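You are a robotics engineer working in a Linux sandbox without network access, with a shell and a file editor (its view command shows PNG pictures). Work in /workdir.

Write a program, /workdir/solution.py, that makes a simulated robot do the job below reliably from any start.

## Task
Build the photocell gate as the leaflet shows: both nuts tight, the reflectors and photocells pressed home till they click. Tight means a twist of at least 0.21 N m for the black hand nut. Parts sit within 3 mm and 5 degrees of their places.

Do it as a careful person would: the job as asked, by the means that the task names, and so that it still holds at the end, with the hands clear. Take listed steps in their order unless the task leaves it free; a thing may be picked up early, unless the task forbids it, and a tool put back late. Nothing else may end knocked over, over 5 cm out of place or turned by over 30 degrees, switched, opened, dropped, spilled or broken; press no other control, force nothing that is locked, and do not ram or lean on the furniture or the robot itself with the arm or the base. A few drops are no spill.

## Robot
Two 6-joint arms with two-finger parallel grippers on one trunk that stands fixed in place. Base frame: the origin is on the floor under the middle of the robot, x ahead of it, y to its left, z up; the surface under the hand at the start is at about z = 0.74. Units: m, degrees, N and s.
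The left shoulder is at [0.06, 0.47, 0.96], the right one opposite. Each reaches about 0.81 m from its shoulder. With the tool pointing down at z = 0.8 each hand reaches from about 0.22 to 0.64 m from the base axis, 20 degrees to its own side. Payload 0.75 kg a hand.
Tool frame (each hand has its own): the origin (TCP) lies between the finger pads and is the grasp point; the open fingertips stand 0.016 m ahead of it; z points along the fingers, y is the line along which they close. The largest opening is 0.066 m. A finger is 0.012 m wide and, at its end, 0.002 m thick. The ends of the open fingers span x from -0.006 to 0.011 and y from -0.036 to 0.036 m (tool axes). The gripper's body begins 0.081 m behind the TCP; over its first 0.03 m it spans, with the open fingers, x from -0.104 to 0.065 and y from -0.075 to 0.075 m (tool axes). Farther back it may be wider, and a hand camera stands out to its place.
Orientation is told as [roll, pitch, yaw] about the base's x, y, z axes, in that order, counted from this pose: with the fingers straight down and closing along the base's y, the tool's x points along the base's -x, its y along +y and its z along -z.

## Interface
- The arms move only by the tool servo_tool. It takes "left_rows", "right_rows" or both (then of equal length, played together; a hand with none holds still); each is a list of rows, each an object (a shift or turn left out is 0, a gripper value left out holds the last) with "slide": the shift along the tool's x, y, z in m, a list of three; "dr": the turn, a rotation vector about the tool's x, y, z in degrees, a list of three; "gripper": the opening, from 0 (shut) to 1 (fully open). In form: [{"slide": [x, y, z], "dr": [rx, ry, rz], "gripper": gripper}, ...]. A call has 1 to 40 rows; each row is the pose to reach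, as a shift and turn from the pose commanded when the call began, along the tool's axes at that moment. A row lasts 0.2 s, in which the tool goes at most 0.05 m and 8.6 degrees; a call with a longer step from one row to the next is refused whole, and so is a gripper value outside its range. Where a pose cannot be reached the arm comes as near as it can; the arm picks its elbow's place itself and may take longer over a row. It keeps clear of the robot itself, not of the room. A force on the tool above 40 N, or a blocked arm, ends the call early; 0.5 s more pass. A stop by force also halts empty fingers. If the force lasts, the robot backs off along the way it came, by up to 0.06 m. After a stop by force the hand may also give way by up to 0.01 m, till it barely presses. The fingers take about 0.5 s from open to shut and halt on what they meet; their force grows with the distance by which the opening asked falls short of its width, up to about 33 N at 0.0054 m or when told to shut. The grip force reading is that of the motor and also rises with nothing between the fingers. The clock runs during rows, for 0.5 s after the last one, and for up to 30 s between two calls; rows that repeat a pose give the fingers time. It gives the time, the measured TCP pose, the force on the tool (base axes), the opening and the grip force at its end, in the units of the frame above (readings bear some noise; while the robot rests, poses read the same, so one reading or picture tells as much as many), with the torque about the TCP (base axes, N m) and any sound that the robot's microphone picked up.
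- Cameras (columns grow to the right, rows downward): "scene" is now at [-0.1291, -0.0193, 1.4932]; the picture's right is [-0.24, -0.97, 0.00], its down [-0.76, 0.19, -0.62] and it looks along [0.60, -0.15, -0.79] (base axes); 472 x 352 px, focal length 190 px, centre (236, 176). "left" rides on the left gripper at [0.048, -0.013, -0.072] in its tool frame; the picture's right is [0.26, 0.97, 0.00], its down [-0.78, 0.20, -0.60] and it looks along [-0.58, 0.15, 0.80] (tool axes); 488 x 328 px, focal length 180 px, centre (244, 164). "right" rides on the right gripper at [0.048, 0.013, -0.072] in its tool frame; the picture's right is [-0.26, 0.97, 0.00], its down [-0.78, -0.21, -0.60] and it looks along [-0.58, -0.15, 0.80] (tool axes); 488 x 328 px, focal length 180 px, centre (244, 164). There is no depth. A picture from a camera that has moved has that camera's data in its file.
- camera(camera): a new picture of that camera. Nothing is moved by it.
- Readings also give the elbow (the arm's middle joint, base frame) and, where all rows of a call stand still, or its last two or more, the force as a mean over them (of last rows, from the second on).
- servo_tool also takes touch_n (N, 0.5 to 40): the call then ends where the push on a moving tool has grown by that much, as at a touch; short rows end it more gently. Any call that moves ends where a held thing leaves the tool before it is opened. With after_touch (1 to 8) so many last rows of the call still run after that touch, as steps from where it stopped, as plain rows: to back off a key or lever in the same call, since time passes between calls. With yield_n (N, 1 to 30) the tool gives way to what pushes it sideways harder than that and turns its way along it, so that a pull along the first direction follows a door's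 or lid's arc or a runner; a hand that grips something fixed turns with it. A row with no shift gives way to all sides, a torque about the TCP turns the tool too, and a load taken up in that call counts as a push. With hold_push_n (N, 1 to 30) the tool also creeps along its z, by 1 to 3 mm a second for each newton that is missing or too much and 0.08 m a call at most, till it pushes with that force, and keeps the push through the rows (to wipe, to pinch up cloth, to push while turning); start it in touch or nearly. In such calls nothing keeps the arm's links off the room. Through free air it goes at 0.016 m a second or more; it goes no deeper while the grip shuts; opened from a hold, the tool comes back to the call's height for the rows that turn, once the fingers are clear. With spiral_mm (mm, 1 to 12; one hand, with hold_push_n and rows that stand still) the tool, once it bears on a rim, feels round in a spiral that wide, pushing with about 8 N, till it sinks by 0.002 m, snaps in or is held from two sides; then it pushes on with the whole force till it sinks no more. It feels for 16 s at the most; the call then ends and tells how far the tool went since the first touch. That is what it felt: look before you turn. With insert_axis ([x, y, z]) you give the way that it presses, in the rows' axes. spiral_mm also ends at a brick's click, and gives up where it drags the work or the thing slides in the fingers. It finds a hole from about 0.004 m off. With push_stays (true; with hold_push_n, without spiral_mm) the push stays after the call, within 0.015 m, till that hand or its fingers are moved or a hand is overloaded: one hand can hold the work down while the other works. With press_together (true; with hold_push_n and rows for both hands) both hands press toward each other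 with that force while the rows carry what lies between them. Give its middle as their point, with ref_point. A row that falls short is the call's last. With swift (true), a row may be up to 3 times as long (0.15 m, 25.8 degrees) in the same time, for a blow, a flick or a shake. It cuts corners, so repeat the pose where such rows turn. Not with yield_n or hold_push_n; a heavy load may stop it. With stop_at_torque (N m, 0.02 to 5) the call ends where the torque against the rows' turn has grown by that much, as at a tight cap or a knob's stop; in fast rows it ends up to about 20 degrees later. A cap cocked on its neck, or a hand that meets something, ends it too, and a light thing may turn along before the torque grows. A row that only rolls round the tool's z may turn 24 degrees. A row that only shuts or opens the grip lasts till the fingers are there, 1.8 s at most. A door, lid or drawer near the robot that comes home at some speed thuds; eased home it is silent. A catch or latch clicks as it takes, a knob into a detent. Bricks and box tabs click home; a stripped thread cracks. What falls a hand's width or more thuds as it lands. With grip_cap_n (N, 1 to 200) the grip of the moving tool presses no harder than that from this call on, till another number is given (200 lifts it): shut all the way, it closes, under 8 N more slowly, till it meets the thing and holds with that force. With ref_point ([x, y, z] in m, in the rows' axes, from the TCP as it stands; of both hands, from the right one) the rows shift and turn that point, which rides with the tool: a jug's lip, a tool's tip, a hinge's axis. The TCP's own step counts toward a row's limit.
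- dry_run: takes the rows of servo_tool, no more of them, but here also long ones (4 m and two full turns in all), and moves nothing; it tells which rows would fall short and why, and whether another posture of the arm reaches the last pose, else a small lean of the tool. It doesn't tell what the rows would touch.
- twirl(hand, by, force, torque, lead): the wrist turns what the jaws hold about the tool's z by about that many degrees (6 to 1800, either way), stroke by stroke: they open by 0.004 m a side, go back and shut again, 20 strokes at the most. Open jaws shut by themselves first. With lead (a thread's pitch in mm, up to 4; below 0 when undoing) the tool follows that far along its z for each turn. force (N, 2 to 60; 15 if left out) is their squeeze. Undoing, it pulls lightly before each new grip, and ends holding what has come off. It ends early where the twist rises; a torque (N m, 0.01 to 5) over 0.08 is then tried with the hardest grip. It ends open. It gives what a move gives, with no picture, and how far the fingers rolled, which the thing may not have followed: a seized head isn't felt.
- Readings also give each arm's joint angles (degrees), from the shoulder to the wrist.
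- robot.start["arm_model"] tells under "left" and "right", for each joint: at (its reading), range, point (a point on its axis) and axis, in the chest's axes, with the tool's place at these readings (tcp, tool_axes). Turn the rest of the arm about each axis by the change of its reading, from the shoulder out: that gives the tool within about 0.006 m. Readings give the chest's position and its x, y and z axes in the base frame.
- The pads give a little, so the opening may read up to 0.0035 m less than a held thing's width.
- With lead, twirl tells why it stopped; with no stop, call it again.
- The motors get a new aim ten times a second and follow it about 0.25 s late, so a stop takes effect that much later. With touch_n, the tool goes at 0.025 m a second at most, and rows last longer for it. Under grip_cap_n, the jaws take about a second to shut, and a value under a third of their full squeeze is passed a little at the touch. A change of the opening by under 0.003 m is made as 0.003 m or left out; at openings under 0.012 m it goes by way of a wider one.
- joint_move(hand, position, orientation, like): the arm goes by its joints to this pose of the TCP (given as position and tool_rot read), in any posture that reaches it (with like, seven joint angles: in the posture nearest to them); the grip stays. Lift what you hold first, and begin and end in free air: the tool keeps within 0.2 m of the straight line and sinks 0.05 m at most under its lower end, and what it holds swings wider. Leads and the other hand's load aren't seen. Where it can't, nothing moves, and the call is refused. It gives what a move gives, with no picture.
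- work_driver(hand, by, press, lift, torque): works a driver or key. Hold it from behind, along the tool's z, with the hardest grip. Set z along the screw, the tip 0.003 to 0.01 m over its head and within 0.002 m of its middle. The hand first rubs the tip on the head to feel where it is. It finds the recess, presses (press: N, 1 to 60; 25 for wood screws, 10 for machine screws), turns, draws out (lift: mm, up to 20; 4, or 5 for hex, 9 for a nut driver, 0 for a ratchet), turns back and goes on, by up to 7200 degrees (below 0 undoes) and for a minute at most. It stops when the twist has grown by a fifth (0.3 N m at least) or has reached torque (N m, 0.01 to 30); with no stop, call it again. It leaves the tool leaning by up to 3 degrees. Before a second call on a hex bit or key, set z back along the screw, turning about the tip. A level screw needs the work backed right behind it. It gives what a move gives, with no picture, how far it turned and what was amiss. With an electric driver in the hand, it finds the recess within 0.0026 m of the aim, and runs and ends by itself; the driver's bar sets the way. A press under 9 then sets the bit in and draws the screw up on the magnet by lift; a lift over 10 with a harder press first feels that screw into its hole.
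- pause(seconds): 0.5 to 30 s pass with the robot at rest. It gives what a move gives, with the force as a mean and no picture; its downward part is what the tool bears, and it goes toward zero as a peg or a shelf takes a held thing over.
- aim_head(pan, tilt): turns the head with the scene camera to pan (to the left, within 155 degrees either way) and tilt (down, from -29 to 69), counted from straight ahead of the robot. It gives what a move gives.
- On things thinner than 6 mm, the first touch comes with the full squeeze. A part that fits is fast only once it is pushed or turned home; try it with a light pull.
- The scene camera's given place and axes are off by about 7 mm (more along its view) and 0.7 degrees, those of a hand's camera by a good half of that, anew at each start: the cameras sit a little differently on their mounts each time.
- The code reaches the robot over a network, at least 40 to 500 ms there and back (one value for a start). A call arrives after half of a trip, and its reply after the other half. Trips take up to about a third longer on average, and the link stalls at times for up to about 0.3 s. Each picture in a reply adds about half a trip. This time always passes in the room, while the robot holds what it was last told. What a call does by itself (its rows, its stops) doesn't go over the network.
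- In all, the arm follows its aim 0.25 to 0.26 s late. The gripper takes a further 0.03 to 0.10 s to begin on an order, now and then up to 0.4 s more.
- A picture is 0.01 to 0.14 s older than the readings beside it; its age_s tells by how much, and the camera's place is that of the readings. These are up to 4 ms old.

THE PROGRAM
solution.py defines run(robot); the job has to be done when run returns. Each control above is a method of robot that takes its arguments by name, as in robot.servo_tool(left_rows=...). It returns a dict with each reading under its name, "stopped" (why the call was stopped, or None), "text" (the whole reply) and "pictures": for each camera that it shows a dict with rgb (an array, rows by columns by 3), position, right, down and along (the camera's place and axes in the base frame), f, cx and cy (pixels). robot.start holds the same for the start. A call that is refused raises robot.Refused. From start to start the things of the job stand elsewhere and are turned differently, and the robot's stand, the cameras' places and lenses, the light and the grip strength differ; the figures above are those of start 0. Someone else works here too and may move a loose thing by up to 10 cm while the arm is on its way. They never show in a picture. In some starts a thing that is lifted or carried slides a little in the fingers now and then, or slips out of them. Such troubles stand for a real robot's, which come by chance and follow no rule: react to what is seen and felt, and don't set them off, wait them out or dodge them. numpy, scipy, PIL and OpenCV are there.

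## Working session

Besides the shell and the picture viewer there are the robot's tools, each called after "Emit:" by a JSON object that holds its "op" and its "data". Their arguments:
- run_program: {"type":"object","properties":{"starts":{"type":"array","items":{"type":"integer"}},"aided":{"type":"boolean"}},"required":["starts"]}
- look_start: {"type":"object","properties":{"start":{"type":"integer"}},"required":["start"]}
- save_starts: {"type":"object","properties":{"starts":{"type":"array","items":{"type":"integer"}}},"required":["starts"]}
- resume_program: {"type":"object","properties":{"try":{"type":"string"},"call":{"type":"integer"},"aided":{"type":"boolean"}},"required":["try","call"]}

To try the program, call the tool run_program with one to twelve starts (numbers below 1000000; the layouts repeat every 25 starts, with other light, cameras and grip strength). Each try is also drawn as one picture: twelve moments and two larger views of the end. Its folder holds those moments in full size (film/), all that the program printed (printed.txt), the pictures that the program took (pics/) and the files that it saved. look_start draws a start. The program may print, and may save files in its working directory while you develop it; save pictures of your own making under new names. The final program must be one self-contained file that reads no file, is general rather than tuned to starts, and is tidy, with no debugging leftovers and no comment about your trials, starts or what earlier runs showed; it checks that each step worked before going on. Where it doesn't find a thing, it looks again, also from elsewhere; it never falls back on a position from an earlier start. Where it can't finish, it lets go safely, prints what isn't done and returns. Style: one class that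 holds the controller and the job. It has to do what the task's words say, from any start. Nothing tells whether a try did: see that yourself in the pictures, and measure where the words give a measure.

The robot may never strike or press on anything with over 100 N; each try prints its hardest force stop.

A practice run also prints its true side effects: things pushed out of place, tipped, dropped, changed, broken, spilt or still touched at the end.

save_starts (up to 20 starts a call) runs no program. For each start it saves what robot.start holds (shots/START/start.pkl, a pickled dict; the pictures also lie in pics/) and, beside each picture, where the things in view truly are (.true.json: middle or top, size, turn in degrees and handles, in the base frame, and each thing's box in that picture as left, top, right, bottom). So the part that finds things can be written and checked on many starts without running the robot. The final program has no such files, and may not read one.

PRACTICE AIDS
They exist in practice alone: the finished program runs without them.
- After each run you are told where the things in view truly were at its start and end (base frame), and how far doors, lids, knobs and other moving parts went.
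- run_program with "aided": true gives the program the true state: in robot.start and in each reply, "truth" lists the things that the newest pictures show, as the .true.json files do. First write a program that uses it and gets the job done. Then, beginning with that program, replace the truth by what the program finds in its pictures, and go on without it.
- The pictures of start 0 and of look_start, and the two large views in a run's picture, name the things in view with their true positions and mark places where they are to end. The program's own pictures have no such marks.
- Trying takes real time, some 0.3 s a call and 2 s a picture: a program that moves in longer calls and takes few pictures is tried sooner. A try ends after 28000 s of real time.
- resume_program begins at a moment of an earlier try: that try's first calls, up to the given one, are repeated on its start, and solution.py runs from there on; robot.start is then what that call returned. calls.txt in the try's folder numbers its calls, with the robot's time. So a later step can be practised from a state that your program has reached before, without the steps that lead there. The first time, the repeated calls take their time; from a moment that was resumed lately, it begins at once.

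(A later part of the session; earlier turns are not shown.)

```bash
cd /workdir; cat src/f_job.py
```

```text
    # ------------------------------------------------------------ finding things

    def peek(self, hand, point, swing=0):
        """Looks at a point on the table with a hand's camera. Tells whether the hand could get there."""
        point = np.r_[point[:2], TABLE]
        for distance, lean in grid((0.3, 0.36), range(0, 60, 5)):
            tool = turn(Z, heading(point - SHOULDER[hand]) + swing) @ turn(Y, -lean) @ DOWN
            tool = frame(point - apply(tool, CAMERA[hand][:3, 3] + distance * unit(Z - X / 3))) @ tool
            if tool[2, 3] > 0.915 and self.reaches(hand, tool) and self.room(gripper(hand, WIDEST), tool, self.obstacles()) > 0.02:
                self.travel(hand, tool, WIDEST)
                self.look(hand)
                return True
        return False

    def overview(self, pan=0):
        for hand in HANDS:
            self.park(hand)
        self.call("aim_head", pan=pan, tilt=50)
        self.look("scene")

    def survey(self):
        """A first look at everything, which also calibrates the arms against each other."""
        self.overview()
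        for hand, side in (("right", -1), ("left", 1)):
            for base in self.all_of("base"):
                self.peek(hand, self.middle(base))
            for x, y in TABLE_POINTS[:4]:
                self.peek(hand, np.array([x, y * side]))
        return True

    def search(self):
        """Looks around, first where something was last seen, until every part is found."""
        lost = self.last_seen[:-3:-1]
        table = [np.array([x, y * side]) for x, y in TABLE_POINTS for side in (1, -1)]
        for swing in (0, 65, -65):
            doubtful = [self.middle(thing) for thing in self.things if thing.trust < 1 and thing.kind in HANDLING]
            for point in doubtful + lost + [None] + table:
                if not self.missing():
                    break
                if point is None:
                    self.overview(swing / 4)
                else:
                    any(self.peek(hand, point, swing) for hand in (HANDS if point[1] > -0.02 else HANDS[::-1]))
        self.not_found = self.missing()

    # ------------------------------------------------------------ handling parts

    def confirm(self, hand, thing, planned):
        """Looks at a thing that is about to be gripped. Raises Setback if it is not as planned."""
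        self.look(hand)
        if not (self.knows(thing) and self.fits(thing.fit)):
            thing.trust = min(thing.trust, 0)
            raise Setback(f"the {thing.kind} is not where it was")
        change = untwist(inverse(planned) @ self.pose(thing))
        if norm(change[:3]) > 0.012 or norm(change[3:]) > 10 * DEG:
            raise Setback(f"the {thing.kind} does not lie as it seemed to")

    def take_hold(self, hand, thing, grasp):
        """Comes down on a thing and closes the fingers on it."""
        width, planned = HANDLING[thing.kind].width, self.pose(thing)
        self.travel(hand, lifted(planned @ grasp, HOVER), WIDEST)
        self.confirm(hand, thing, planned)
        if self.room(gripper(hand, width + PLAY), self.pose(thing) @ grasp, self.obstacles(thing)) < -4 * MM:
            raise Setback(f"something is in the way of the {thing.kind}")
        self.glide(hand, lifted(self.pose(thing) @ grasp, 0.018), opening=width + PLAY)
        self.confirm(hand, thing, planned)
        self.glide(hand, self.pose(thing) @ grasp)
        self.settle(hand, self.pose(thing) @ grasp, PAD, 1.2 * MM)
        local = inverse(self.tool(hand)) @ self.pose(thing)
        if not -5 < self.grip(hand, 0) - width < 4:
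            self.grip(hand, width + PLAY)
            self.glide(hand, lifted(self.tool(hand), HOVER))
            self.loosen(thing, doubts(4, 0, 0, 5))
            self.look(hand)
            raise Setback(f"the fingers did not close well on the {thing.kind}")
        # The pads centre the thing and square it up; along them it stays as it was.
        error = untwist(frame(-PAD) @ local @ grasp @ frame(PAD)) * [1, 0, 1, 0, 1, 0]
        local = frame(PAD) @ twist(error) @ frame(-PAD) @ inverse(grasp)
        self.attach(thing, hand, local, np.r_[np.array([1, 0.4, 1]) * MM, np.array([0.5, 1, 0.5]) * DEG])

    def inspect_load(self, hand):
        """Sees how the held thing sits in the fingers now. Raises Setback if it is gone."""
        thing = self.held(hand)
        for slide, swing in ((0.4, 0.7), (3, 6), (6, 20)):
            self.check_load(hand)
            self.loosen(thing, np.r_[np.array([slide, 0.1, slide]) * MM, np.array([0.1, swing, 0.1]) * DEG])
            self.look(hand)
            if self.fits(thing.fit):
                return

    def pick(self, hand, thing, grasp):
        rise = self.rise(thing)
        self.take_hold(hand, thing, grasp)
        self.glide(hand, lifted(self.tool(hand), rise))
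        self.inspect_load(hand)

    def let_go(self, hand, parent, local, spread, rise=HOVER):
        """Opens the fingers on a thing that now stands by itself, rises, and looks at it."""
        thing = self.held(hand)
        self.grip(hand, HANDLING[thing.kind].width + PLAY)
        self.attach(thing, parent, local, spread)
        self.glide(hand, lifted(self.tool(hand), rise), 10 * MM)
        self.grip(hand, WIDEST)
        self.look(hand)
        thing.trust = 2 * self.fits(thing.fit)

    def put_down(self, hand, pose):
        thing = self.held(hand)
        self.travel(hand, lifted(pose @ inverse(thing.local), 0.018))
        self.inspect_load(hand)
        if self.room(thing.shape, pose, self.obstacles()) < 2 * MM:
            raise Setback(f"the place for the {thing.kind} is taken")
        self.glide(hand, lifted(pose @ inverse(thing.local), -1.5 * MM), 4 * MM)
        self.check_load(hand)
        self.let_go(hand, None, self.rested(thing.kind, self.pose(thing)), doubts(2, 0.3, 0.1, 3))

    def set_aside(self, hand):
        """Puts down what a hand holds, wherever there is room."""
        thing = self.held(hand)
        if thing:
            obstacles, grasp = self.obstacles(), inverse(thing.local)
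            spots = self.free_spots(thing, obstacles + self.site())
            pose = self.put_down_pose(hand, thing, grasp, spots, obstacles, self.rests(thing, grasp))[1]
            if pose is None:
                raise Setback(f"there is no room to put down the {thing.kind}")
            self.put_down(hand, pose)

    def move(self, thing, keep_out=None):
        """Takes a loose thing to a better place. Tells whether there was a way to."""
        plan = self.plan_move(thing, keep_out or self.site())
        if plan:
            hand, grasp, pose = plan
            self.pick(hand, thing, grasp)
            self.put_down(hand, pose)
        return bool(plan)

    def tow(self, thing, trouble):
        """Slides a long thing to where it gives less trouble, or first moves a part that is in its way."""
        plan = self.plan_tow(thing, trouble)
        if not plan:
            return False
        hand, grasp, poses, in_way = plan
        if in_way:
            swept = [(thing.shape, pose, 0.02) for pose in poses]
            site = [(MODELS["gate"], poses[-1], 0)] if thing is self.base else self.site()
            return any(self.move(other, swept + site) for other in in_way)
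        self.take_hold(hand, thing, grasp)
        lag = np.zeros(3)
        try:
            for pose in poses[1:] + [poses[-1]] * 2:
                goal = pose @ grasp
                self.follow(hand, line(frame(lag) @ self.tool(hand), frame(lag) @ goal, 0.01))
                lag = lag + 0.8 * (goal - self.tool(hand))[:3, 3] * [1, 1, 0]
                lag *= min(1, 0.055 / norm(lag))
                self.check_load(hand)
            self.follow(hand, line(frame(0.5 * lag) @ self.tool(hand), self.tool(hand), 0.01))
        finally:
            if self.held(hand):
                self.let_go(hand, None, self.rested(thing.kind, self.pose(thing)), doubts(4, 0.3, 0.1, 4))
        return True

    def bring_near(self, thing):
        """Makes a part easier for the left hand to take. Tells whether anything could be done."""
        if thing.kind == "bar" and thing.parent is None and self.bar_trouble(thing.local) > 2.5 and self.tow(thing, self.bar_trouble):
            return True
        near = [other for other in self.things if self.is_loose(other) and norm(self.middle(other) - self.middle(thing)) < 0.12]
        near.sort(key=lambda other: norm(self.middle(other) - self.middle(thing)))
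        return self.move(thing) or any(self.move(other, self.site() + [(thing.shape, self.pose(thing), 0.05)])
                                       for other in near if other is not thing)

    def fetch(self, kind, place):
        """Gets a part of a kind into the left hand, gripped so that it can be fitted at a place."""
        for _ in range(8):
            parts = sorted((thing for thing in self.all_of(kind) if thing.seat is None and thing.trust > 0),
                           key=lambda thing: (thing.parent is not self.base, thing.trust < 2, norm(self.middle(thing)[:2] - HANDOVER)))
            for thing in parts:
                found = self.fitting_grasp(thing, self.pose(thing), place)
                if found:
                    self.pick("left", thing, found[1])
                    return thing
            if not any(self.bring_near(thing) for thing in parts):
                break
        self.not_found = []
        raise Setback(f"no {kind} can be got hold of")

    # ------------------------------------------------------------ fitting parts

    def touch_pose(self, thing, place, entry):
        return self.entries(thing.kind, place)[entry] @ inverse(thing.local)

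    def bring(self, thing, place):
        """Carries the held part to above its place, and tells in which of its like poses it is to go on."""
        found, planned = self.best_entry(thing.kind, place, inverse(thing.local)), self.base.local
        if not found:
            raise Setback(f"there is no room to fit the {thing.kind}")
        height, aside = 0.045 if thing.kind == "block" else 0.018, LOOK_FROM.get(thing.kind, (0, 0, 0))
        self.travel("left", lifted(self.touch_pose(thing, place, found[1]), height) @ frame(aside))
        self.inspect_load("left")
        if not any(self.fits(other.fit) for other in self.things if other is self.base or other.seat is not None):
            self.base.trust = min(self.base.trust, 0)
        if self.base.trust < 1 or norm((self.base.local - planned)[:3, 3]) > 0.02:
            raise Setback("the base is not where it was")
        if thing.kind in LOOK_FROM:
            self.glide("left", lifted(self.touch_pose(thing, place, found[1]), height - 7 * MM))
        return found[1]

    def line_up(self, thing, place, entry, shift):
        """Holds the part just above where it goes on, shifted sideways. Gives the tool's pose at first touch."""
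        touch = frame(shift) @ self.touch_pose(thing, place, entry)
        self.glide("left", lifted(touch, 5 * MM), 4 * MM)
        for _ in range(3):
            before = touch @ inverse(self.tool("left"))
            self.inspect_load("left")
            touch = frame(shift) @ self.touch_pose(thing, place, entry)
            change = norm(apply(touch @ inverse(self.tool("left")) - before, self.middle(thing)))
            self.settle("left", lifted(touch, 4 * MM), thing.local[:3, 3], 0.7 * MM)
            if change < 1.5 * MM:
                break
        return touch

    def sunk(self, thing, touch):
        """How far the held part is below where it first touches."""
        return apply(touch - self.tool("left"), thing.local[:3, 3])[2]

    def feel_in(self, thing, touch):
        """Lowers the held part step by step, with a small circling push where it sticks. Tells whether it has sunk in."""
        around, widths, enough = np.arange(16) * np.pi / 4, [3 * MM, 1.5 * MM], HANDLING[thing.kind].sure * MM
        self.glide("left", lifted(touch, -1.5 * MM), 2.5 * MM)
        while self.sunk(thing, touch) < enough:
            before = self.sunk(thing, touch)
            self.glide("left", lifted(touch, -before - 3.5 * MM), 2.5 * MM)
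            self.check_load("left")
            if self.sunk(thing, touch) < min(before + 1.5 * MM, enough):
                if not widths:
                    return False
                circle = widths.pop() * np.c_[np.cos(around), np.sin(around)]
                self.bear("left", thing.local[:3, 3], [12], np.r_[circle, np.zeros((2, 2))])
        return True

    def press_home(self, thing, touch):
        """Takes a part that has found its way down to its seat. Tells whether it got there, with a click if it has one."""
        depth, foot = HANDLING[thing.kind].depth * MM, thing.local[:3, 3]
        if thing.kind == "nut":
            return True
        # A block is let drop the last bit, or its post would meet the palm.
        rest = depth - self.sunk(thing, touch) - 4 * MM * (thing.kind == "block")
        self.glide("left", frame(apply(self.tool("left") - touch, foot) - Z * rest) @ touch, 4 * MM)
        self.check_load("left")
        if thing.kind == "block":
            return self.sunk(thing, touch) > depth - 0.012
        for force in (12, 20, 27, 33) if thing.kind in CLICKING else (12,):
            self.bear("left", foot, [force - 4, force, force])
            if self.clicked():
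                break
        self.bear("left", foot, [force / 2, 0])
        self.check_load("left")
        return self.clicked() if thing.kind in CLICKING else self.sunk(thing, touch) > depth - 4 * MM

    def clicked(self):
        return "snap" in self.sounds or "click" in self.sounds

    def insert(self, thing, place):
        """Puts the held part on at its place and lets it go there."""
        entry, seat = self.bring(thing, place), seat_pose(thing.kind, place)
        for shift in SHIFTS:
            touch = self.line_up(thing, place, entry, self.base.local[:3, :2] @ shift)
            if self.feel_in(thing, touch) and self.press_home(thing, touch):
                break
            self.glide("left", lifted(self.tool("left"), self.sunk(thing, touch) + 0.01), 4 * MM)
        else:
            raise Setback(f"the {thing.kind} does not go on")
        if thing.kind == "nut":
            self.roll("left", -STROKE - self.aim["left"][5], stop_at_torque=0.15)
            seat = lifted(seat, 7 * MM)
        self.let_go("left", self.base, seat, doubts(0.7, 3, 1.5, 2), HOVER + 0.085 * (thing.kind == "block"))

    def accept(self, thing, place):
        """Enters a part that was left at its place as fitted, if it has clicked or the picture shows that it sits there."""
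        seat = seat_pose(thing.kind, place)
        if not self.fits(thing.fit):
            self.glide("left", self.raised("left", self.tool("left"), self.tool("left")[2, 3] + 0.03))
            self.look("left")
        error = untwist(inverse(seat) @ thing.local)
        seen = self.knows(thing) and self.fits(thing.fit)
        sits = error[2] < 2.5 * MM and norm(error[:2]) < 3 * MM and norm(error[3:]) < 4.5 * DEG
        if thing.kind == "nut" and seen:
            self.attach(thing, self.base, lifted(seat, error[2]), doubts(0.6, 2, 0.3, 1))
        elif self.clicked() if thing.kind in CLICKING else seen and sits:
            self.attach(thing, self.base, seat, doubts(0.6, 0.4, 0.4, 1))
        else:
            raise Setback(f"the {thing.kind} does not sit well")
        thing.seat, thing.trust = place, 3

    def look_at_seat(self, kind, place):
        """Sees whether a part that was lost above its place has fallen into it."""
        seat = self.base.local @ seat_pose(kind, place)
        if norm((self.tool("left") - seat)[:2, 3]) < 0.1:
            self.glide("left", self.raised("left", self.tool("left"), self.tool("left")[2, 3] + HANDLING[kind].depth * MM + HOVER))
            self.grip("left", WIDEST)
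            thing = self.add(kind, self.base, lifted(seat_pose(kind, place), 3 * MM), doubts(0.7, 4, 1.5, 2))
            self.look("left")
            if self.fits(thing.fit) and thing.fit.match > 0.7:
                self.accept(thing, place)
            else:
                self.forget(thing)

    def reach_round(self, nut, point):
        """Sets the open fingers round a nut on its stud, with a point of the tool on its axis."""
        for _ in range(2):
            self.loosen(nut, doubts(0.2, 1.2, 0, 0))
            self.look("left")
            if self.fits(nut.fit):
                break
        else:
            self.glide("left", lifted(self.tool("left"), HOVER))
            self.forget(nut)
            raise Setback("the nut is not on its stud")
        middle = np.r_[self.middle(nut)[:2], self.base.local[2, 3] + (HANDLING["nut"].seat + 11) * MM]
        goal = frame(middle) @ turn(Z, heading(self.tool("left")[:3, 1]) - 90) @ DOWN @ frame(-point)
        if norm((goal - self.tool("left"))[:3, 3]) > 0.015:
            self.glide("left", lifted(goal, 0.02))
            self.glide("left", goal)
        self.settle("left", goal, point, 1.2 * MM)

    def twist_felt(self, degrees):
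        """Turns the wrist on a little, and tells the twist that it then bears."""
        self.roll("left", -degrees)
        return self.reading["left_torque"][2]

    def tighten(self, nut):
        """Turns a seated nut on in small steps with the full grip. Gives the most twist beyond the wrist's friction."""
        self.roll("left", 90 - self.aim["left"][5])
        friction = np.mean([self.twist_felt(6) for _ in range(5)])
        self.reach_round(nut, PAD)
        width, twists, most = self.grip("left", 0), [0, 0], 0
        while most < TWIST and len(twists) < 28 and self.opening("left") / MM > width - 2.5:
            twists.append(self.twist_felt(2 if twists[-1] > 0.1 else 5) - friction)
            most = max(most, np.mean(twists[-3:]))
        self.grip("left", WIDEST)
        return most

    def screw_down(self, nut):
        """Runs a nut down its stud stroke by stroke, with a light grip, and then tightens it."""
        above = frame(self.middle(nut) + Z * HOVER) @ turn(Z, heading(self.middle(nut) - SHOULDER["left"])) @ DOWN
        if norm((above - self.tool("left"))[:3, 3]) > 0.03:
            self.travel("left", above, WIDEST)
        for _ in range(16):
            self.roll("left", STROKE - self.aim["left"][5])
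            self.reach_round(nut, PAD * Z)
            self.grip("left", 0, LIGHT_GRIP)
            free = self.roll("left", -2 * STROKE, stop_at_torque=0.09)
            self.grip("left", WIDEST)
            tight = not free and nut.local[2, 3] < (HANDLING["nut"].seat + 2.5) * MM and self.tighten(nut) > LEAST_TWIST
            if tight:
                break
        self.glide("left", lifted(self.tool("left"), HOVER), 10 * MM)
        if not tight:
            raise Setback("the nut does not get tight")

    # ------------------------------------------------------------ the job

    def place_base(self):
        """Slides the base toward where it is best built on. Tells whether that is done."""
        return self.base_trouble(self.base.local) < 1.5 or not self.tow(self.base, self.base_trouble)

    def clear_site(self):
        """Moves a part that the growing gate would hem in. Tells whether none is left."""
        for thing in filter(self.is_loose, self.things):
            distance, obstacles = self.room(thing.shape, thing.local, self.site()), self.obstacles(thing) + self.site()
            if norm(self.middle(thing) - self.middle(self.base)) < 0.3 and thing.kind != "reflector" and (distance < 0.012 or not any(
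                    cost < 6 for hand in HANDS for cost, _ in islice(
                        self.picks(hand, thing, thing.local, grasp_set(thing.kind, "move"), obstacles), 1))):
                if self.move(thing):
                    return False
        return True

    def fit(self, kind, place):
        """One step of the leaflet."""
        if not self.fitted(kind, place):
            thing, self.sounds = self.fetch(kind, place), ""
            try:
                self.insert(thing, place)
            except Setback:
                if not self.knows(thing):
                    self.look_at_seat(kind, place)
                raise
            self.accept(thing, place)
        if kind == "nut":
            self.screw_down(self.fitted(kind, place))
        return True

    def attempt(self, step, *arguments):
        """Repeats a step until it tells that it is done; before each go the hands are emptied and lost parts found."""
        for _ in range(12):
            try:
                for hand in HANDS:
                    self.set_aside(hand)
                if step != self.survey and self.missing() not in ([], self.not_found):
                    self.search()
                if step(*arguments):
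                    return True
            except Setback as setback:
                print("Setback:", setback)
        return False

    def build(self):
        """Does the job. Gives the steps that are not done."""
        self.attempt(self.survey)
        if not self.attempt(self.all_of, "base"):
            return STEPS
        self.attempt(self.place_base)
        self.attempt(self.clear_site)
        for number, step in enumerate(STEPS):
            if not self.attempt(self.fit, *step):
                return STEPS[number:]
        return []

    def finish(self):
        """Leaves the hands empty and clear of the work."""
        for hand in HANDS:
            for _ in range(3):
                with suppress(Setback):
                    self.set_aside(hand)
                    self.park(hand)
```

```bash
cd /workdir; cat src/a_geometry.py src/b_models.py src/b_parts.py
```

```text
"""Builds the photocell gate of the leaflet with two soft arms and their cameras.

One Kalman filter holds the arms' calibration and the poses of all things; every picture updates it by fitting
the edges of part models. The base is slid to where the left arm can work on it from straight above, parts out of
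that arm's reach are passed over the table, and each part is fitted and checked in the leaflet's order.
Lengths are in metres and angles in degrees, except that part drawings are in millimetres and twists use radians.
"""
from contextlib import suppress
from functools import lru_cache
from heapq import heapify, heappop, heappush
from itertools import islice
from types import SimpleNamespace as Record

import cv2
import numpy as np
from scipy.spatial import ConvexHull, cKDTree
from scipy.spatial.transform import Rotation

MM = 1e-3
TABLE = 0.74
X, Y, Z = np.eye(3)


# ---------------------------------------------------------------- poses

def frame(place=(0, 0, 0), axes=np.eye(3)):
    pose = np.eye(4)
    pose[:3, :3], pose[:3, 3] = axes, place
    return pose


def twist(vector):
    return frame(vector[:3], cv2.Rodrigues(np.array(vector[3:], float))[0])


def untwist(pose):
    return np.r_[pose[:3, 3], Rotation.from_matrix(pose[:3, :3]).as_rotvec()]


def turn(axis, degrees):
    return frame(axes=cv2.Rodrigues(axis * np.radians(degrees))[0])


def inverse(pose):
    return frame(-pose[:3, 3] @ pose[:3, :3], pose[:3, :3].T)


def apply(pose, points):
    return np.asarray(points) @ pose[:3, :3].T + pose[:3, 3]


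def adjoint(pose):
    axes = pose[:3, :3]
    return np.block([[axes, np.cross(pose[:3, 3], axes.T).T], [np.zeros((3, 3)), axes]])


def norm(vectors):
    return np.linalg.norm(vectors, axis=-1)


def unit(vectors):
    return vectors / (norm(vectors)[..., None] + 1e-12)


def angle(a, b):
    return np.degrees(np.arccos(np.clip(unit(a) @ unit(b), -1, 1)))


def heading(vector):
    return np.degrees(np.arctan2(vector[1], vector[0]))


def wrap(degrees, period=360):
    return (degrees + period / 2) % period - period / 2


def grid(*ranges):
    return np.stack(np.meshgrid(*ranges, indexing="ij"), -1).reshape(-1, len(ranges))


def line(start, end, step=5 * MM):
    """Poses from start (left out) to end on a straight line."""
    change = untwist(inverse(start) @ end)
    count = int(max(norm(change[:3]) / step, norm(change[3:]) / 0.08)) + 1
    return [start @ twist(change * (k + 1) / count) for k in range(count)]


def lifted(pose, height):
    return frame(Z * height) @ pose


# ---------------------------------------------------------------- the arms

HANDS = ("left", "right")
DOWN = turn(Y, 180)
SHOULDER = {"left": np.array([0.06, 0.47, 0.96]), "right": np.array([0.06, -0.47, 0.96])}
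JOINT_SIGN = {"left": np.array([-1, 1, 1, -1, 1, -1]), "right": np.ones(6)}
UPPER_ARM, FOREARM, WRIST = np.array([0.05955, 0, 0.3]), 0.3, 0.1997
JOINT_LOW, JOINT_HIGH = np.array([-100, -40, 22, -120, 8, -170]), np.array([100, 70, 160, 120, 122, 170])
CAMERA = {hand: frame([0.048, 0.013 * side, -0.072], Rotation.from_matrix(np.transpose(
    [[-0.2565 * side, 0.9665, 0], [-0.7752, -0.2057 * side, -0.5973], [-0.5773, -0.1532 * side, 0.802]])).as_matrix())
    for hand, side in zip(HANDS, (-1, 1))}


def arm_links(hand, joints):
    """Frames of the upper arm, the forearm, the wrist's housing and the tool."""
    q = joints * JOINT_SIGN[hand]
    upper = frame(SHOULDER[hand]) @ turn(Z, q[0]) @ turn(Y, q[1])
    fore = upper @ frame(UPPER_ARM) @ turn(Y, q[2])
    wrist = fore @ frame(Z * FOREARM) @ turn(Z, q[3])
    return upper, fore, wrist, wrist @ turn(Y, q[4]) @ turn(Z, q[5]) @ frame(Z * WRIST)


def forward(hand, joints):
    return arm_links(hand, joints)[-1]


def backward(hand, pose):
    """Joint angles for a tool pose, with the elbow up; the arm is fully stretched if the pose is too far."""
    wrist = pose[:3, 3] - pose[:3, 2] * WRIST - SHOULDER[hand]
    upper, span, bend = norm(UPPER_ARM), norm(wrist), np.degrees(np.arctan2(UPPER_ARM[0], UPPER_ARM[2]))
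    at_shoulder, at_elbow = np.degrees(np.arccos(np.clip(
        [(upper ** 2 + span ** 2 - FOREARM ** 2) / (2 * upper * span),
         (upper ** 2 + FOREARM ** 2 - span ** 2) / (2 * upper * FOREARM)], -1, 1)))
    q = [heading(wrist), angle(wrist, Z) - at_shoulder - bend, 180 - at_elbow + bend]
    rest = (turn(Z, q[0]) @ turn(Y, q[1] + q[2]))[:3, :3].T @ pose[:3, :3]
    q += [heading(rest[:, 2]), angle(rest[:, 2], Z), heading([-rest[2, 0], rest[2, 1]])]
    return np.array(q) * JOINT_SIGN[hand]


def calibrated(hand, joints, errors):
    """True tool pose, given the errors of the joints (6), the arm's mount (6) and the tool (6 lasting, 6 local)."""
    mount = frame(SHOULDER[hand]) @ twist(errors[6:12]) @ frame(-SHOULDER[hand])
    return mount @ forward(hand, joints + np.degrees(errors[:6])) @ twist(errors[12:18] + errors[18:])


# ---------------------------------------------------------------- part models

RED, ORANGE, GREEN, BLUE, GREY, BLACK, CHROME = range(7)
MOST_FACES = 26
FAR = 0.04


def box(length, width, x=0, y=0):
    return np.array([[1, 1], [-1, 1], [-1, -1], [1, -1]]) * [length / 2, width / 2] + [x, y]


def disc(diameter, x=0, y=0, corners=24):
    around = np.arange(corners) * 2 * np.pi / corners
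    return np.c_[np.cos(around), np.sin(around)] * diameter / 2 + [x, y]


def prism(outline, bottom, top):
    return np.vstack([np.c_[outline, np.full(len(outline), height)] for height in (bottom, top)])


def model(solids, rims=(), step=2 * MM):
    """Edge samples and bounding planes of convex solids [(corners, colour)] with round or square marks on top."""
    samples, planes, corners = [], [], []

    def edge(start, end, face, other_face, crease, colour):
        length = norm(end - start)
        count = max(1, round(length / step + 0.013))
        samples.extend(np.r_[start + (end - start) * (k + 0.5) / count, unit(end - start), face, other_face,
                             length / count, crease, colour] for k in range(count))

    for points, colour in solids:
        hull = ConvexHull(np.array(points) * MM)
        faces = np.unique(hull.equations.round(7), axis=0)
        planes.append(np.resize(faces, (MOST_FACES, 4)))
        corners.append(hull.points)
        for facet, neighbours in enumerate(hull.neighbors):
            for k, other in enumerate(neighbours):
                a, b = hull.equations[[facet, other], :3]
                if other > facet and a @ b < 0.9999:
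                    edge(*hull.points[np.delete(hull.simplices[facet], k)], a, b, a @ b < 0.1, colour)
    for outline, height in rims:
        points = np.c_[outline, np.full(len(outline), height)] * MM
        for start, end in zip(points, np.roll(points, -1, 0)):
            edge(start, end, Z, np.cross(Z, unit(end - start)), 2, CHROME)
    samples = np.array(samples)
    points = np.vstack(corners)
    middles = np.array([c.mean(0) for c in corners])
    probes = np.vstack([points, samples[:, :3]])
    return Record(points=samples[:, :3], along=samples[:, 3:6], face=samples[:, 6:9], other_face=samples[:, 9:12],
                  length=samples[:, 12], crease=samples[:, 13], colour=samples[:, 14].astype(int),
                  planes=np.array(planes), corners=corners, middles=middles,
                  radii=np.array([norm(c - m).max() for c, m in zip(corners, middles)]),
                  middle=(points.min(0) + points.max(0)) / 2, half=np.ptp(points, axis=0) / 2,
                  radius=norm(np.ptp(points, axis=0)) / 2, hull=points[ConvexHull(points).vertices],
                  probes=probes[np.unique(np.round(probes / (6 * MM)), axis=0, return_index=True)[1]])


def gap(shape, pose, other, other_pose):
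    """Roughly the distance between two models, up to FAR; below zero where they overlap."""
    least, between = FAR, inverse(other_pose) @ pose
    if norm(apply(between, shape.middle) - other.middle) < shape.radius + other.radius + FAR:
        for solid, points in ((other, apply(between, shape.probes)), (shape, apply(inverse(between), other.probes))):
            points = points[np.all(np.abs(points - solid.middle) < solid.half + FAR, 1)]
            if len(points):
                least = min(least, (solid.planes[..., :3] @ points.T + solid.planes[..., 3:]).max(1).min())
    return least


def over_table(shape, pose):
    return apply(pose, shape.hull)[:, 2].min() - TABLE


POST_PLACES, PEG_PLACES, STAND_PLACES = (-108, 108), (-52, 0, 52), (-26, 26)
BLOCK_OUTLINE = np.array([[14, 14], [40, 6], [40, -6], [14, -14]])
POST = [(prism(box(15, 15), 0, 113), GREY), (prism(disc(7.6, corners=12), 113, 143), CHROME)]
STAND = [(prism(box(113, 32), 0, 4), BLACK)] + [(prism(box(23, 23, x), 4, 14), BLACK) for x in STAND_PLACES]
MODELS = {
    "base": model([(prism(box(270, 79.6), 0.5, 11.5), BLUE)]
                  + [(prism(box(30, 30, x), 11.5, 37), GREY) for x in POST_PLACES]
                  + [(prism(disc(7, x, corners=12), 11.5, 19.5), CHROME) for x in PEG_PLACES],
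                  [(box(18, 18, x), 37) for x in POST_PLACES]
                  + [(disc(8, x, y, 12), 12) for x in POST_PLACES for y in (-28, 28)]),
    "reflector": model([(prism(disc(29.8), 0.5, 13.5), RED)]),
    "post": model(POST),
    "block": model([(prism(np.vstack([BLOCK_OUTLINE, -BLOCK_OUTLINE]), 0, 30), GREEN)], [(box(16.8, 16.8), 30)]),
    "bar": model([(prism(box(252, 31.8), 0.5, 14.5), GREY)],
                 [(disc(8.6, x, corners=12), 14.5) for x in POST_PLACES] + [(disc(18.3, x), 14.5) for x in PEG_PLACES]),
    "nut": model([(prism(disc(29.7), 0.5, 16.5), BLACK)], [(disc(14), 16.5)]),
    "photocell": model([(prism(disc(16.3), 0.5, 19.5), ORANGE), (prism(disc(17.7), 19.5, 64), CHROME),
                        (prism(disc(24.5), 40, 43.5), CHROME), (prism(disc(10.5), 64, 69), CHROME),
                        (prism(disc(14.4), 69, 84.5), CHROME)]),
    "rack": model([(prism(box(160, 36), 0, 43), BLACK), (prism(box(198, 24), 0, 3.5), BLACK)],
                  [(disc(20, x), 43) for x in PEG_PLACES]),
    "stand": model(STAND + [(points + [x, 0, 5], colour) for points, colour in POST for x in STAND_PLACES]),
    "empty stand": model(STAND),
    "gate": model([(prism(box(270, 80), 0, 68), BLUE), (prism(box(252, 32), 68, 160), GREY)], step=6 * MM),
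    "leaflet": model([([[x, y, z] for x in (-210, 210) for y, z in ((0, 1), (133, 265), (134, 264), (1, 0))], GREY)], step=8 * MM),
}
FINGER_SOLIDS = [np.array([[8.8, 0, 16.3], [-1.2, 0, 16.1], [8.8, 1, 16.3], [-1.2, 1, 16.1], [20.3, 5, -40], [20.8, 24, -39],
                           [-21, 0, -52], [-19, 25, -58], [20.3, 6, -60], [20.3, 25, -60]]),
                 np.array([[x, y, z] for y in (5, 26) for x, z in
                           ((21, -38), (26, -43.5), (28, -49.5), (26, -56.5), (21, -85), (-26, -85), (-22, -52))])]
FINGER = model([(points, BLACK) for points in FINGER_SOLIDS])
FINGER_CORNERS = np.array([[8.4, 0.63, 17.7], [-1.24, 0.02, 16.09], [20.72, 28.04, -43.75], [-24.53, 6.52, -48.38]]) * MM
WIDEST = 66


@lru_cache(None)
def gripper(hand, opening):
    """A hand's model for an opening in millimetres: fingers, camera, rail, wrist and the bracket behind it."""
    fingers = [(points + [0, opening / 2, 0]) * [1, side, 1] for points in FINGER_SOLIDS for side in (1, -1)]
    camera = [[x, y * np.sign(CAMERA[hand][1, 3]), z] for y in (2, 27)
              for x, z in ((52, -67), (66, -80), (56, -95), (20, -105), (20, -90), (40, -77))]
    body = [prism(box(48, 152), -108, -81), prism(box(64, 64), -235, -108), prism(box(85, 52, -62), -150, -103)]
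    return model([(points, BLACK) for points in fingers + [camera] + body], step=6 * MM)
```

```bash
cd /workdir; cat src/c_filter.py
```

```text
# ---------------------------------------------------------------- the job

DEG = np.pi / 180
ARM_DOUBT = np.r_[[2 * DEG] * 6, [5 * MM] * 3, 0.5 * DEG, 0.5 * DEG, 0, [0.7 * MM] * 3, [0.3 * DEG] * 3]
LOCAL_DOUBT = np.repeat([0.5 * MM, 0.15 * DEG], 3)
SCENE_DOUBT = np.repeat([7 * MM, 0.7 * DEG], 3)
UPRIGHT, ON_SIDE = np.eye(4), turn(X, 90)
# For each kind: how many there are, the colour that shows it, where that colour lies on it, the least and the most
# of it (square millimetres), and its resting poses with the turn after which they repeat.
KINDS = {
    "leaflet": Record(count=1, colour=GREY, spot=(0, 35, 70), area=(8000, 2e5), rests=[(UPRIGHT, 360)]),
    "base": Record(count=1, colour=BLUE, spot=(0, 0, 12), area=(3000, 35000), rests=[(UPRIGHT, 180)]),
    "stand": Record(count=1, colour=BLACK, spot=(0, 0, 5), area=(800, 6000), rests=[(UPRIGHT, 180)]),
    "rack": Record(count=1, colour=BLACK, spot=(0, 0, 22), area=(2500, 16000), rests=[(UPRIGHT, 180)]),
    "bar": Record(count=1, colour=GREY, spot=(0, 0, 8), area=(1500, 16000), rests=[(UPRIGHT, 180), (ON_SIDE, 180)]),
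    "block": Record(count=2, colour=GREEN, spot=(0, 0, 15), area=(400, 5500), rests=[(UPRIGHT, 180), (ON_SIDE, 180)]),
    "reflector": Record(count=3, colour=RED, spot=(0, 0, 7), area=(200, 1600), rests=[(UPRIGHT, 0), (ON_SIDE, 180)]),
    "photocell": Record(count=3, colour=ORANGE, spot=(0, 0, 8), area=(30, 700), rests=[(UPRIGHT, 0), (ON_SIDE, 360)]),
    "nut": Record(count=2, colour=BLACK, spot=(0, 0, 8), area=(250, 1800), rests=[(UPRIGHT, 0), (ON_SIDE, 180)]),
    "post": Record(count=2, colour=GREY, spot=(0, 0, 56), area=(500, 3500), rests=[(ON_SIDE, 360), (UPRIGHT, 90)]),
}
FIXED = ("leaflet", "rack", "stand")
# For each kind, in millimetres: its width between the fingers, the turn after which it looks the same, the heights
# at which it is gripped, the leans of the hand with which it can be fitted, the height of its seat on the base, how
# far it goes on from where it first touches, and how much of that shows that it has found its way.
HANDLING = {
    "reflector": Record(width=30, period=15, heights=(10.5, 13), leans=(0,), seat=14, depth=6, sure=3.5),
    "post": Record(width=15, period=90, heights=(85, 100), leans=(0, -10, -20, -30), seat=13.7, depth=24, sure=8),
    "block": Record(width=28, period=180, heights=(25,), leans=(0, -10, -20), seat=38, depth=89, sure=8),
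    "bar": Record(width=32, period=180, heights=(10.5, 13, 15.8), leans=(0, -10, -20, -30), seat=127, depth=30, sure=17),
    "nut": Record(width=30, period=15, heights=(11.5, 14), leans=(0,), seat=142, depth=15, sure=4),
    "photocell": Record(width=18, period=15, heights=(54,), leans=(0,), seat=101.5, depth=40, sure=8),
    "base": Record(width=30, period=90, heights=(26,)),
}
STEPS = [(kind, place) for kind, places in (
    ("reflector", PEG_PLACES), ("post", POST_PLACES), ("block", POST_PLACES), ("bar", (0,)), ("nut", POST_PLACES),
    ("photocell", PEG_PLACES)) for place in places]
CLICKING = ("reflector", "photocell")
# Where a part is tried in turn if it does not go on, along and across the base.
SHIFTS = np.array([[0, 0], [2, 0], [-2, 0], [0, 2], [0, -2], [3, 2], [-3, -2], [3, -2], [-3, 2]]) * MM
# Parts that hide their places from the camera, and from how far aside (tool axes) those places are first looked at.
LOOK_FROM = {"bar": (0.06, -0.035, 0), "nut": (-0.03, 0, 0), "block": (0, 0, 0)}
PAD = np.array([3, 0, 10]) * MM
PLAY, HOVER = 14, 0.045
FULL_GRIP, LIGHT_GRIP = 200, 12
# Twists in N m beyond the wrist's friction: what is aimed at, and the least that counts as tight with a margin.
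TWIST, LEAST_TWIST = 0.34, 0.28
STROKE = 160
TABLE_POINTS = ((0.32, 0.05), (0.58, 0.05), (0.66, 0.3), (0.36, 0.3), (0.72, 0.2), (0.4, 0.5), (0.62, 0.48), (0.25, 0.2))
HANDOVER = np.array([0.29, -0.01])
PARK = {"left": frame([0.3, 0.45, 1.03]) @ DOWN, "right": frame([0.3, -0.45, 1.03]) @ DOWN}
SAG = np.array([0, -1.05, -0.55, 0, 0, 0])
FRICTION = np.array([0.25, 0.65, 0.45, 0.12, 0.05, 0.25])
STIFFNESS = np.array([3.3, 3.3, 3.3, 0.9, 0.9, 0.21])
LEAST_STEP = np.array([0.05, 0.1, 0.1, 0.04, 0.04, 0.3])
JOINT_SPARE = np.array([3, 0.6, 6, 8, 4, 14])


class Setback(Exception):
    """A step did not work out and has to be begun again."""


def doubts(slide, rise, tilt, spin):
    """Standard deviations of a pose, from millimetres and degrees."""
    return np.r_[np.array([slide, slide, rise]) * MM, np.array([tilt, tilt, spin]) * DEG]


def on_table(kind, pose):
    return lifted(pose, 0.3 * MM - over_table(MODELS[kind], pose))


def seat_pose(kind, place):
    return frame(np.array([place, 0, HANDLING[kind].seat]) * MM) @ turn(Z, 90 * (kind == "block"))


@lru_cache(None)
def grasp_set(kind, purpose):
    """Tool poses in a part's frame, to fit it, to move it, or (given a place along it) to tow it."""
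    handling, towing = HANDLING[kind], purpose in POST_PLACES
    leans = handling.leans if purpose == "fit" else range(-50, 1, 5) if towing else range(-180, 180, 5)
    rolls = (0, -7, 7, -14, 14) if towing and kind == "bar" else (0,)
    asides = (0, 3, 6) if purpose == "move" else (-PAD[0] / MM,) if kind == "nut" else (0,)
    choices = grid(handling.heights, range(0, 360, handling.period), leans, rolls, asides)
    poses = [frame(np.array([purpose if towing else 0, 0, height]) * MM) @ turn(Z, spin) @ turn(X, roll) @ turn(Y, lean)
             @ DOWN @ frame(-PAD - X * aside * MM) for height, spin, lean, roll, aside in choices]
    return Record(poses=np.array(poses), roll=0.3 if towing else 0.14,
                  costs=np.minimum(np.abs(choices[:, 0] - handling.heights[0]) / 4, 1.5) + np.abs(choices[:, 3]) / 7 + choices[:, 4] / 2)


def towed(start, end, pull, shares):
    """Poses of a long thing after shares of a straight pull at a place along it: it trails like a cart."""
    hitch, trail = apply(start, X * end), wrap(heading(start[:3, 0] * end) - heading(pull))
    swings = 2 * np.degrees(np.arctan(np.tan(trail * DEG / 2) * np.exp(-np.array(shares) * norm(pull) / 0.23))) - trail
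    return [frame(hitch + np.r_[pull, 0] * share) @ turn(Z, swing) @ frame(-hitch) @ start
            for share, swing in zip(shares, swings)]


class GateBuilder:
    def __init__(self, robot):
        self.robot, self.reading = robot, robot.start
        self.random = np.random.default_rng(0)
        self.eye = {hand: find_eye(hand, robot.start["pictures"][hand], self.opening(hand)) for hand in HANDS}
        self.errors = {"left": np.zeros(24), "right": np.zeros(24), "scene": np.zeros(6)}
        self.rows = {"left": slice(0, 24), "right": slice(24, 48), "scene": slice(48, 54)}
        self.covariance = np.diag(np.r_[ARM_DOUBT, LOCAL_DOUBT, ARM_DOUBT, LOCAL_DOUBT, SCENE_DOUBT] ** 2)
        self.last_look = {hand: self.tool(hand) for hand in HANDS}
        self.things, self.table_edge, self.last_seen, self.not_found = [], None, [], []
        self.aim = {hand: self.joints(hand) + SAG for hand in HANDS}
        self.aim_known, self.sounds = dict.fromkeys(HANDS, False), ""

    # ------------------------------------------------------------ what is known

    def opening(self, hand):
        return self.reading[hand + "_gripper_width"]

    def joints(self, hand):
        axes = Rotation.from_euler("xyz", self.reading[hand + "_tool_rot"], degrees=True).as_matrix()
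        return backward(hand, frame(self.reading[hand + "_position"], axes) @ DOWN)

    def tool(self, hand):
        return calibrated(hand, self.joints(hand), self.errors[hand])

    def pose(self, thing):
        if thing.parent is None:
            return thing.local
        return (self.tool(thing.parent) if thing.parent in HANDS else self.pose(thing.parent)) @ thing.local

    def middle(self, thing):
        return apply(self.pose(thing), thing.shape.middle)

    def all_of(self, kind):
        return [thing for thing in self.things if thing.kind == kind]

    @property
    def base(self):
        return self.all_of("base")[0]

    def fitted(self, kind, place):
        return next((thing for thing in self.all_of(kind) if thing.seat == place), None)

    def missing(self):
        return [kind for kind in HANDLING if sum(thing.trust > 0 for thing in self.all_of(kind)) < KINDS[kind].count]

    def add(self, kind, parent, local, spread):
        used = [thing.rows.start for thing in self.things]
        first = next(row for row in range(self.rows["scene"].stop, 10 ** 4, 6) if row not in used)
        self.covariance = np.pad(self.covariance, (0, max(0, first + 6 - len(self.covariance))))
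        thing = Record(rows=slice(first, first + 6), kind=kind, shape=MODELS[kind], trust=1, fit=None, seat=None)
        self.things.append(thing)
        self.attach(thing, parent, local, spread)
        return thing

    def forget(self, thing):
        self.last_seen.append(self.middle(thing))
        self.things = [other for other in self.things if other is not thing and other.parent is not thing]

    def knows(self, thing):
        return any(other is thing for other in self.things)

    def attach(self, thing, parent, local, spread):
        """Lets a thing go with a hand, with the base or with the table (None) from now on."""
        thing.parent, thing.local = parent, local
        self.covariance[thing.rows] = self.covariance[:, thing.rows] = 0
        self.loosen(thing, spread)

    def loosen(self, thing, spread):
        """Adds doubt about a thing's pose: in its parent's axes, about the grasp point or else its own origin."""
        lever = adjoint(inverse(thing.local) @ frame((0, 0, 0) if thing.parent in HANDS else thing.local[:3, 3]))
        self.covariance[thing.rows, thing.rows] += lever * spread ** 2 @ lever.T

    def correct(self, change):
        self.errors = {name: errors + change[self.rows[name]] for name, errors in self.errors.items()}
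        for thing in self.things:
            thing.local = thing.local @ twist(change[thing.rows])

    def off_table(self, points):
        """How far points lie outside the table's edge (below zero: inside)."""
        return (points[..., :2] @ self.table_edge[:, :2].T + self.table_edge[:, 2]).max(-1)

    # ------------------------------------------------------------ seeing

    def camera_pose(self, view, errors=None):
        errors = self.errors[view.camera] if errors is None else errors
        if view.camera == "scene":
            return view.given @ twist(errors)
        return calibrated(view.camera, view.joints, errors) @ self.eye[view.camera]

    def fingers(self, opening):
        return [np.diag([1, side, 1, 1]) @ frame(Y * opening / 2) for side in (1, -1)]

    def take_view(self, camera):
        picture = self.robot.camera(camera=camera)["pictures"][camera]
        axes = Rotation.from_matrix(np.c_[picture["right"], picture["down"], picture["along"]]).as_matrix()
        view = Record(camera=camera, focal=picture["f"], centre=np.array([picture["cx"], picture["cy"]]) - 0.5,
                      size=np.array(picture["rgb"].shape[1::-1]), given=frame(picture["position"], axes), fingers=[])
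        if camera in HANDS:
            view.joints = backward(camera, view.given @ inverse(CAMERA[camera]))
            view.fingers = [(FINGER, inverse(self.eye[camera]) @ pose, MM) for pose in self.fingers(self.opening(camera))]
            self.forget_local_error(camera)
        view.clear = ~grown(sum((silhouette(view, FINGER, pose) for _, pose, _ in view.fingers), np.zeros(view.size[::-1])), 2)
        ground = self.ground(view)
        near = np.all(np.abs(ground[..., :2] - [0.5, 0]) < [0.25, 0.45], -1)
        describe(view, picture["rgb"].astype(np.float32), near & view.clear)
        if self.table_edge is None:
            solid = cv2.morphologyEx(view.table.astype(np.uint8), cv2.MORPH_OPEN, np.ones((5, 5)))
            labels = cv2.connectedComponents(solid)[1]
            top = labels == np.bincount(labels[near & (solid > 0)]).argmax()
            self.table_edge = ConvexHull(cv2.approxPolyDP(cv2.convexHull(np.float32(ground[top, :2])), 0.02, True)[:, 0]).equations
        return view

    def forget_local_error(self, hand):
        """What the calibration leaves unexplained holds only near the pose where it was seen."""
        moved = untwist(inverse(self.last_look[hand]) @ self.tool(hand))
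        kept = 0.9 * np.exp(-norm(moved[:3]) / 0.12 - norm(moved[3:]) / 0.7)
        rows = slice(self.rows[hand].stop - 6, self.rows[hand].stop)
        self.errors[hand][18:] *= kept
        self.covariance[rows] *= kept
        self.covariance[:, rows] *= kept
        self.covariance[rows, rows] += np.diag(LOCAL_DOUBT ** 2) * (1 - kept ** 2)
        self.last_look[hand] = self.tool(hand)

    def ground(self, view, pixels=None, height=TABLE):
        """Where the rays through pixels (all, if left out) meet a level plane."""
        if pixels is None:
            pixels = np.dstack(np.meshgrid(*map(np.arange, view.size)))
        camera = self.camera_pose(view)
        rays = (pixels - view.centre) / view.focal @ camera[:3, :2].T + camera[:3, 2]
        return camera[:3, 3] + rays * (height - camera[2, 3]) / np.minimum(rays[..., 2:], -1e-3)

    def placed(self, view):
        """Every thing's pose in the camera's frame."""
        to_camera = inverse(self.camera_pose(view))
        return [inverse(self.eye[view.camera]) @ thing.local if thing.parent == view.camera else to_camera @ self.pose(thing)
                for thing in self.things]

    def outlines(self, view, things):
        """For those of the things that show: the thing, its pose in the camera's frame and its edges."""
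        poses, found = self.placed(view), []
        for thing, pose in zip(self.things, poses):
            if any(thing is other for other in things):
                others = [(other.shape, at, 0.5 * MM) for other, at in zip(self.things, poses) if other is not thing]
                edges = outline(view, thing.shape, pose, view.fingers + others)
                if edges.weights.sum() > 3:
                    found.append((thing, pose, edges))
        return found

    def lever(self, view, thing, pose):
        """How a thing's twist in the camera's frame depends on the filter's state."""
        lever = np.zeros((6, len(self.covariance)))
        lever[:, thing.rows] = adjoint(pose)
        if thing.parent != view.camera:
            lever[:, self.rows[view.camera]] = -view.lever
            if thing.parent is not None:
                lever[:, thing.parent.rows] = adjoint(pose @ inverse(thing.local))
        return lever

    def refine(self, view, shape, pose, covariance, blockers):
        """Fits one model alone, with its doubt given as a twist in the camera's frame. Gives the twist and the fit."""
        edges = outline(view, shape, pose, blockers)
        if edges.weights.sum() < 3:
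            return np.zeros(6), None
        change = search(view, edges, covariance, self.random)[0]
        for reach in (3, 2, 2):
            edges = outline(view, shape, twist(change) @ pose, blockers)
            if edges.weights.sum() < 3:
                return np.zeros(6), None
            fit = measure(view, edges, reach)
            change = np.linalg.solve(np.eye(6) + covariance @ fit.matrix, covariance @ (fit.vector + fit.matrix @ change))
        return change, fit

    def fit_things(self, view, things):
        """Moves the filter's state so that the things fit the picture. Gives the new covariance."""
        total = np.zeros(len(self.covariance))
        shown = self.outlines(view, things)
        standing = sorted((item for item in shown if item[0].parent != view.camera), key=lambda item: -item[2].weights.sum())
        if standing:
            lever = self.lever(view, *standing[0][:2])
            spread = lever @ self.covariance @ lever.T
            edges = Record(**{name: np.concatenate([getattr(item[2], name) for item in standing])
                              for name in ("points", "normals", "weights", "colours")})
            if doubt(view, edges, spread) > 1.5:
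                total = self.covariance @ lever.T @ np.linalg.solve(spread, search(view, edges, spread, self.random)[0])
                self.correct(total)
                shown = self.outlines(view, things)
        for thing, pose, edges in shown:
            spread = adjoint(pose) @ self.covariance[thing.rows, thing.rows] @ adjoint(pose).T
            if doubt(view, edges, spread) > 1.5 and edges.weights.sum() > 8 and thing.kind not in FIXED:
                change = np.zeros(len(total))
                change[thing.rows] = adjoint(inverse(pose)) @ search(view, edges, spread, self.random)[0]
                self.correct(change)
                total = total + change
        covariance = self.covariance
        for reach in (5, 3, 2, 2):
            levers, matrix, vector = [], [], []
            for thing, pose, edges in self.outlines(view, things):
                thing.fit, lever = measure(view, edges, reach), self.lever(view, thing, pose)
                levers.append(lever)
                matrix.append(thing.fit.matrix @ lever)
                vector.append(thing.fit.vector + matrix[-1] @ total)
            if levers:
                spread, matrix = self.covariance @ np.vstack(levers).T, np.vstack(matrix)
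                gain = spread @ np.linalg.inv(np.eye(len(matrix)) + matrix @ spread)
                change = gain @ np.concatenate(vector) - total
                self.correct(change)
                total, covariance = total + change, self.covariance - gain @ (matrix @ self.covariance)
        return (covariance + covariance.T) / 2

    def track(self, view):
        """Updates the filter from a picture, leaving out things that are not where they were."""
        camera = self.camera_pose(view)
        view.lever = np.transpose([untwist(inverse(camera) @ self.camera_pose(view, self.errors[view.camera] + 1e-6 * step)) / 1e-6
                                   for step in np.eye(len(self.errors[view.camera]))])
        for thing in self.things:
            thing.fit = None
            if thing.parent is None and thing.kind not in FIXED + ("base",):
                self.loosen(thing, doubts(0.15, 0, 0, 0.1))
        things = [thing for thing in self.things if thing.kind != "leaflet"
                  and (thing.parent not in HANDS or thing.parent == view.camera)]
        errors, poses = self.errors, [thing.local for thing in self.things]
        while True:
            covariance = self.fit_things(view, things)
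            good = [thing for thing in things if self.fits(thing.fit)]
            if not any(thing.fit and not self.fits(thing.fit) for thing in things):
                break
            self.errors, things = errors, good
            for thing, pose in zip(self.things, poses):
                thing.local = pose
        self.covariance = covariance
        for thing in self.things:
            if thing.fit and thing.fit.share > 0.5 and thing.fit.size > 10 and thing.seat is None and thing.parent not in HANDS:
                gone = thing.fit.fill < 0.15 and thing.fit.match < 0.35
                thing.trust = min(thing.trust + (1 if self.fits(thing.fit) else -2 if gone else -1), 3)

    @staticmethod
    def fits(fit):
        return fit is not None and fit.match > 0.45 and fit.fill > 0.25

    def detect(self, view, kind):
        """Looks for things of a kind in those parts of the picture that nothing known explains."""
        wanted, to_camera, found = KINDS[kind], inverse(self.camera_pose(view)), False
        count, labels, stats, centres = cv2.connectedComponentsWithStats(np.uint8(view.free & (view.colours[wanted.colour] > 0.5)))
        for label in 1 + np.argsort(-stats[1:, 4])[:8]:
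            sure = [thing for thing in self.all_of(kind) if thing.trust > 0 and (not thing.fit or self.fits(thing.fit))]
            if (wanted.count == 1 or kind == "post") and len(sure) >= wanted.count:
                break
            blob = (labels == label) & view.free
            blur = apply(to_camera, self.ground(view, centres[label]))[2] / view.focal / MM
            if blob.sum() >= 8 and wanted.area[0] < blob.sum() * blur ** 2 < wanted.area[1]:
                pose = self.explain(view, kind, blob, wanted.rests if blur < 3.5 or kind == "post" else wanted.rests[:1])
                if pose is not None:
                    self.admit(kind, pose, doubts(2 + 2 * blur, 0.3, 0.1, 3))
                    self.account_for(view, MODELS[kind], to_camera @ pose)
                    found = True
        return found

    @staticmethod
    def account_for(view, shape, pose):
        view.free &= ~grown(silhouette(view, shape, pose), 6 if shape is MODELS["leaflet"] else 2)
        view.known.append((shape, pose, 0.5 * MM))

    def explain(self, view, kind, blob, rests):
        """The resting pose of a kind of thing that explains a patch of its colour, if there is one."""
        shape, to_camera, blockers = MODELS[kind], inverse(self.camera_pose(view)), view.fingers + view.known
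        pixels, guesses = np.argwhere(blob)[:, ::-1], []
        for rest, period in rests:
            spot = apply(on_table(kind, rest), np.array(KINDS[kind].spot) * MM)
            points = self.ground(view, pixels, spot[2])
            middle, long = points.mean(0), norm((rest[:3, :3] @ shape.half)[:2]) > 0.05
            if long:
                axis = np.linalg.eigh(np.cov(points[:, :2].T))[1][:, 1]
                yaws = heading(axis) - (90 if kind == "post" else 0) + np.arange(0, period, 180)
            else:
                yaws = np.arange(0, max(period, 1), 20)
            for yaw in yaws:
                pose = frame(middle) @ turn(Z, yaw) @ frame(-spot) @ on_table(kind, rest)
                lever = adjoint(to_camera @ frame(middle) @ turn(Z, yaw))
                spread = lever * doubts(0.2 * shape.radius / MM if long else 4, 0.5, 0.3, 8 * (period > 0)) ** 2 @ lever.T
                edges = outline(view, shape, to_camera @ pose, blockers)
                if edges.weights.sum() > 5:
                    change, score = search(view, edges, spread, self.random)
                    guesses.append((score + 0.2 * (rest is UPRIGHT), twist(change) @ to_camera @ pose, spread / 9, rest))
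        best, chosen = 0, None
        for _, pose, spread, rest in sorted(guesses, key=lambda guess: -guess[0])[:3]:
            change, fit = self.refine(view, shape, pose, spread, blockers)
            pose = twist(change) @ pose
            if fit and fit.match > (0.55 if rest is UPRIGHT else 0.7) and fit.fill > 0.4 and fit.share > 0.4:
                covered = grown(silhouette(view, shape, pose), 1)[blob].mean()
                score = fit.match + 0.5 * fit.fill + covered + 0.12 * (rest is UPRIGHT)
                if covered > 0.6 and score > best and all(gap(shape, pose, *known[:2]) > -5 * MM for known in view.known):
                    best, chosen = score, self.rested(kind, inverse(to_camera) @ pose)
        return chosen

    @staticmethod
    def rested(kind, pose):
        """A pose laid exactly on the table, with the axis that is nearest to upright made so."""
        axes = np.vstack([pose[:3, :3].T, -pose[:3, :3].T])
        up = axes[axes[:, 2].argmax()]
        middle = apply(pose, MODELS[kind].middle)
        return on_table(kind, frame(middle) @ turn(unit(np.cross(up, Z)), angle(up, Z)) @ frame(-middle) @ pose)

    def admit(self, kind, pose, spread):
        """Enters a thing that was found, in place of the one that it most likely is."""
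        middle = apply(pose, MODELS[kind].middle)
        same = [thing for thing in self.all_of(kind) if KINDS[kind].count == 1
                or thing.parent is None and norm(self.middle(thing) - middle) < 0.02]
        if kind == "stand":
            for thing in same:
                self.forget(thing)
            stand = self.add(kind, None, pose, spread)
            stand.shape = MODELS["empty stand"]
            for x in STAND_PLACES:
                self.add("post", stand, frame((x * MM, 0, 5 * MM)), doubts(0.4, 0.3, 0.5, 1.5))
        elif same:
            flipped = kind == "base" and same[0].local[:3, 0] @ pose[:3, 0] < 0
            self.attach(same[0], None, pose @ turn(Z, 180 * flipped), spread)
            same[0].trust, same[0].fit = 1, None
        else:
            self.add(kind, None, pose, spread)

    def look(self, camera):
        """Takes a picture, updates what is known, and finds things that are new or have moved."""
        view = self.take_view(camera)
        self.track(view)
        view.free, view.known = view.clear & (self.off_table(self.ground(view)) < -5 * MM), []
        for thing, pose in zip(self.things, self.placed(view)):
            if thing.parent is not None or not thing.fit or self.fits(thing.fit) or thing.trust > 1 and thing.kind in FIXED:
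                self.account_for(view, thing.shape, pose)
        found = [self.detect(view, kind) for kind in KINDS if kind != ("post" if camera == "scene" else "leaflet")]
        for thing in self.things:
            if thing.trust < 0 and (self.is_loose(thing) or getattr(thing.parent, "kind", None) == "base"):
                self.forget(thing)
        if any(found):
            trusts = [thing.trust for thing in self.things]
            self.track(view)
            for thing, trust in zip(self.things, trusts):
                thing.trust = trust
        return view
```

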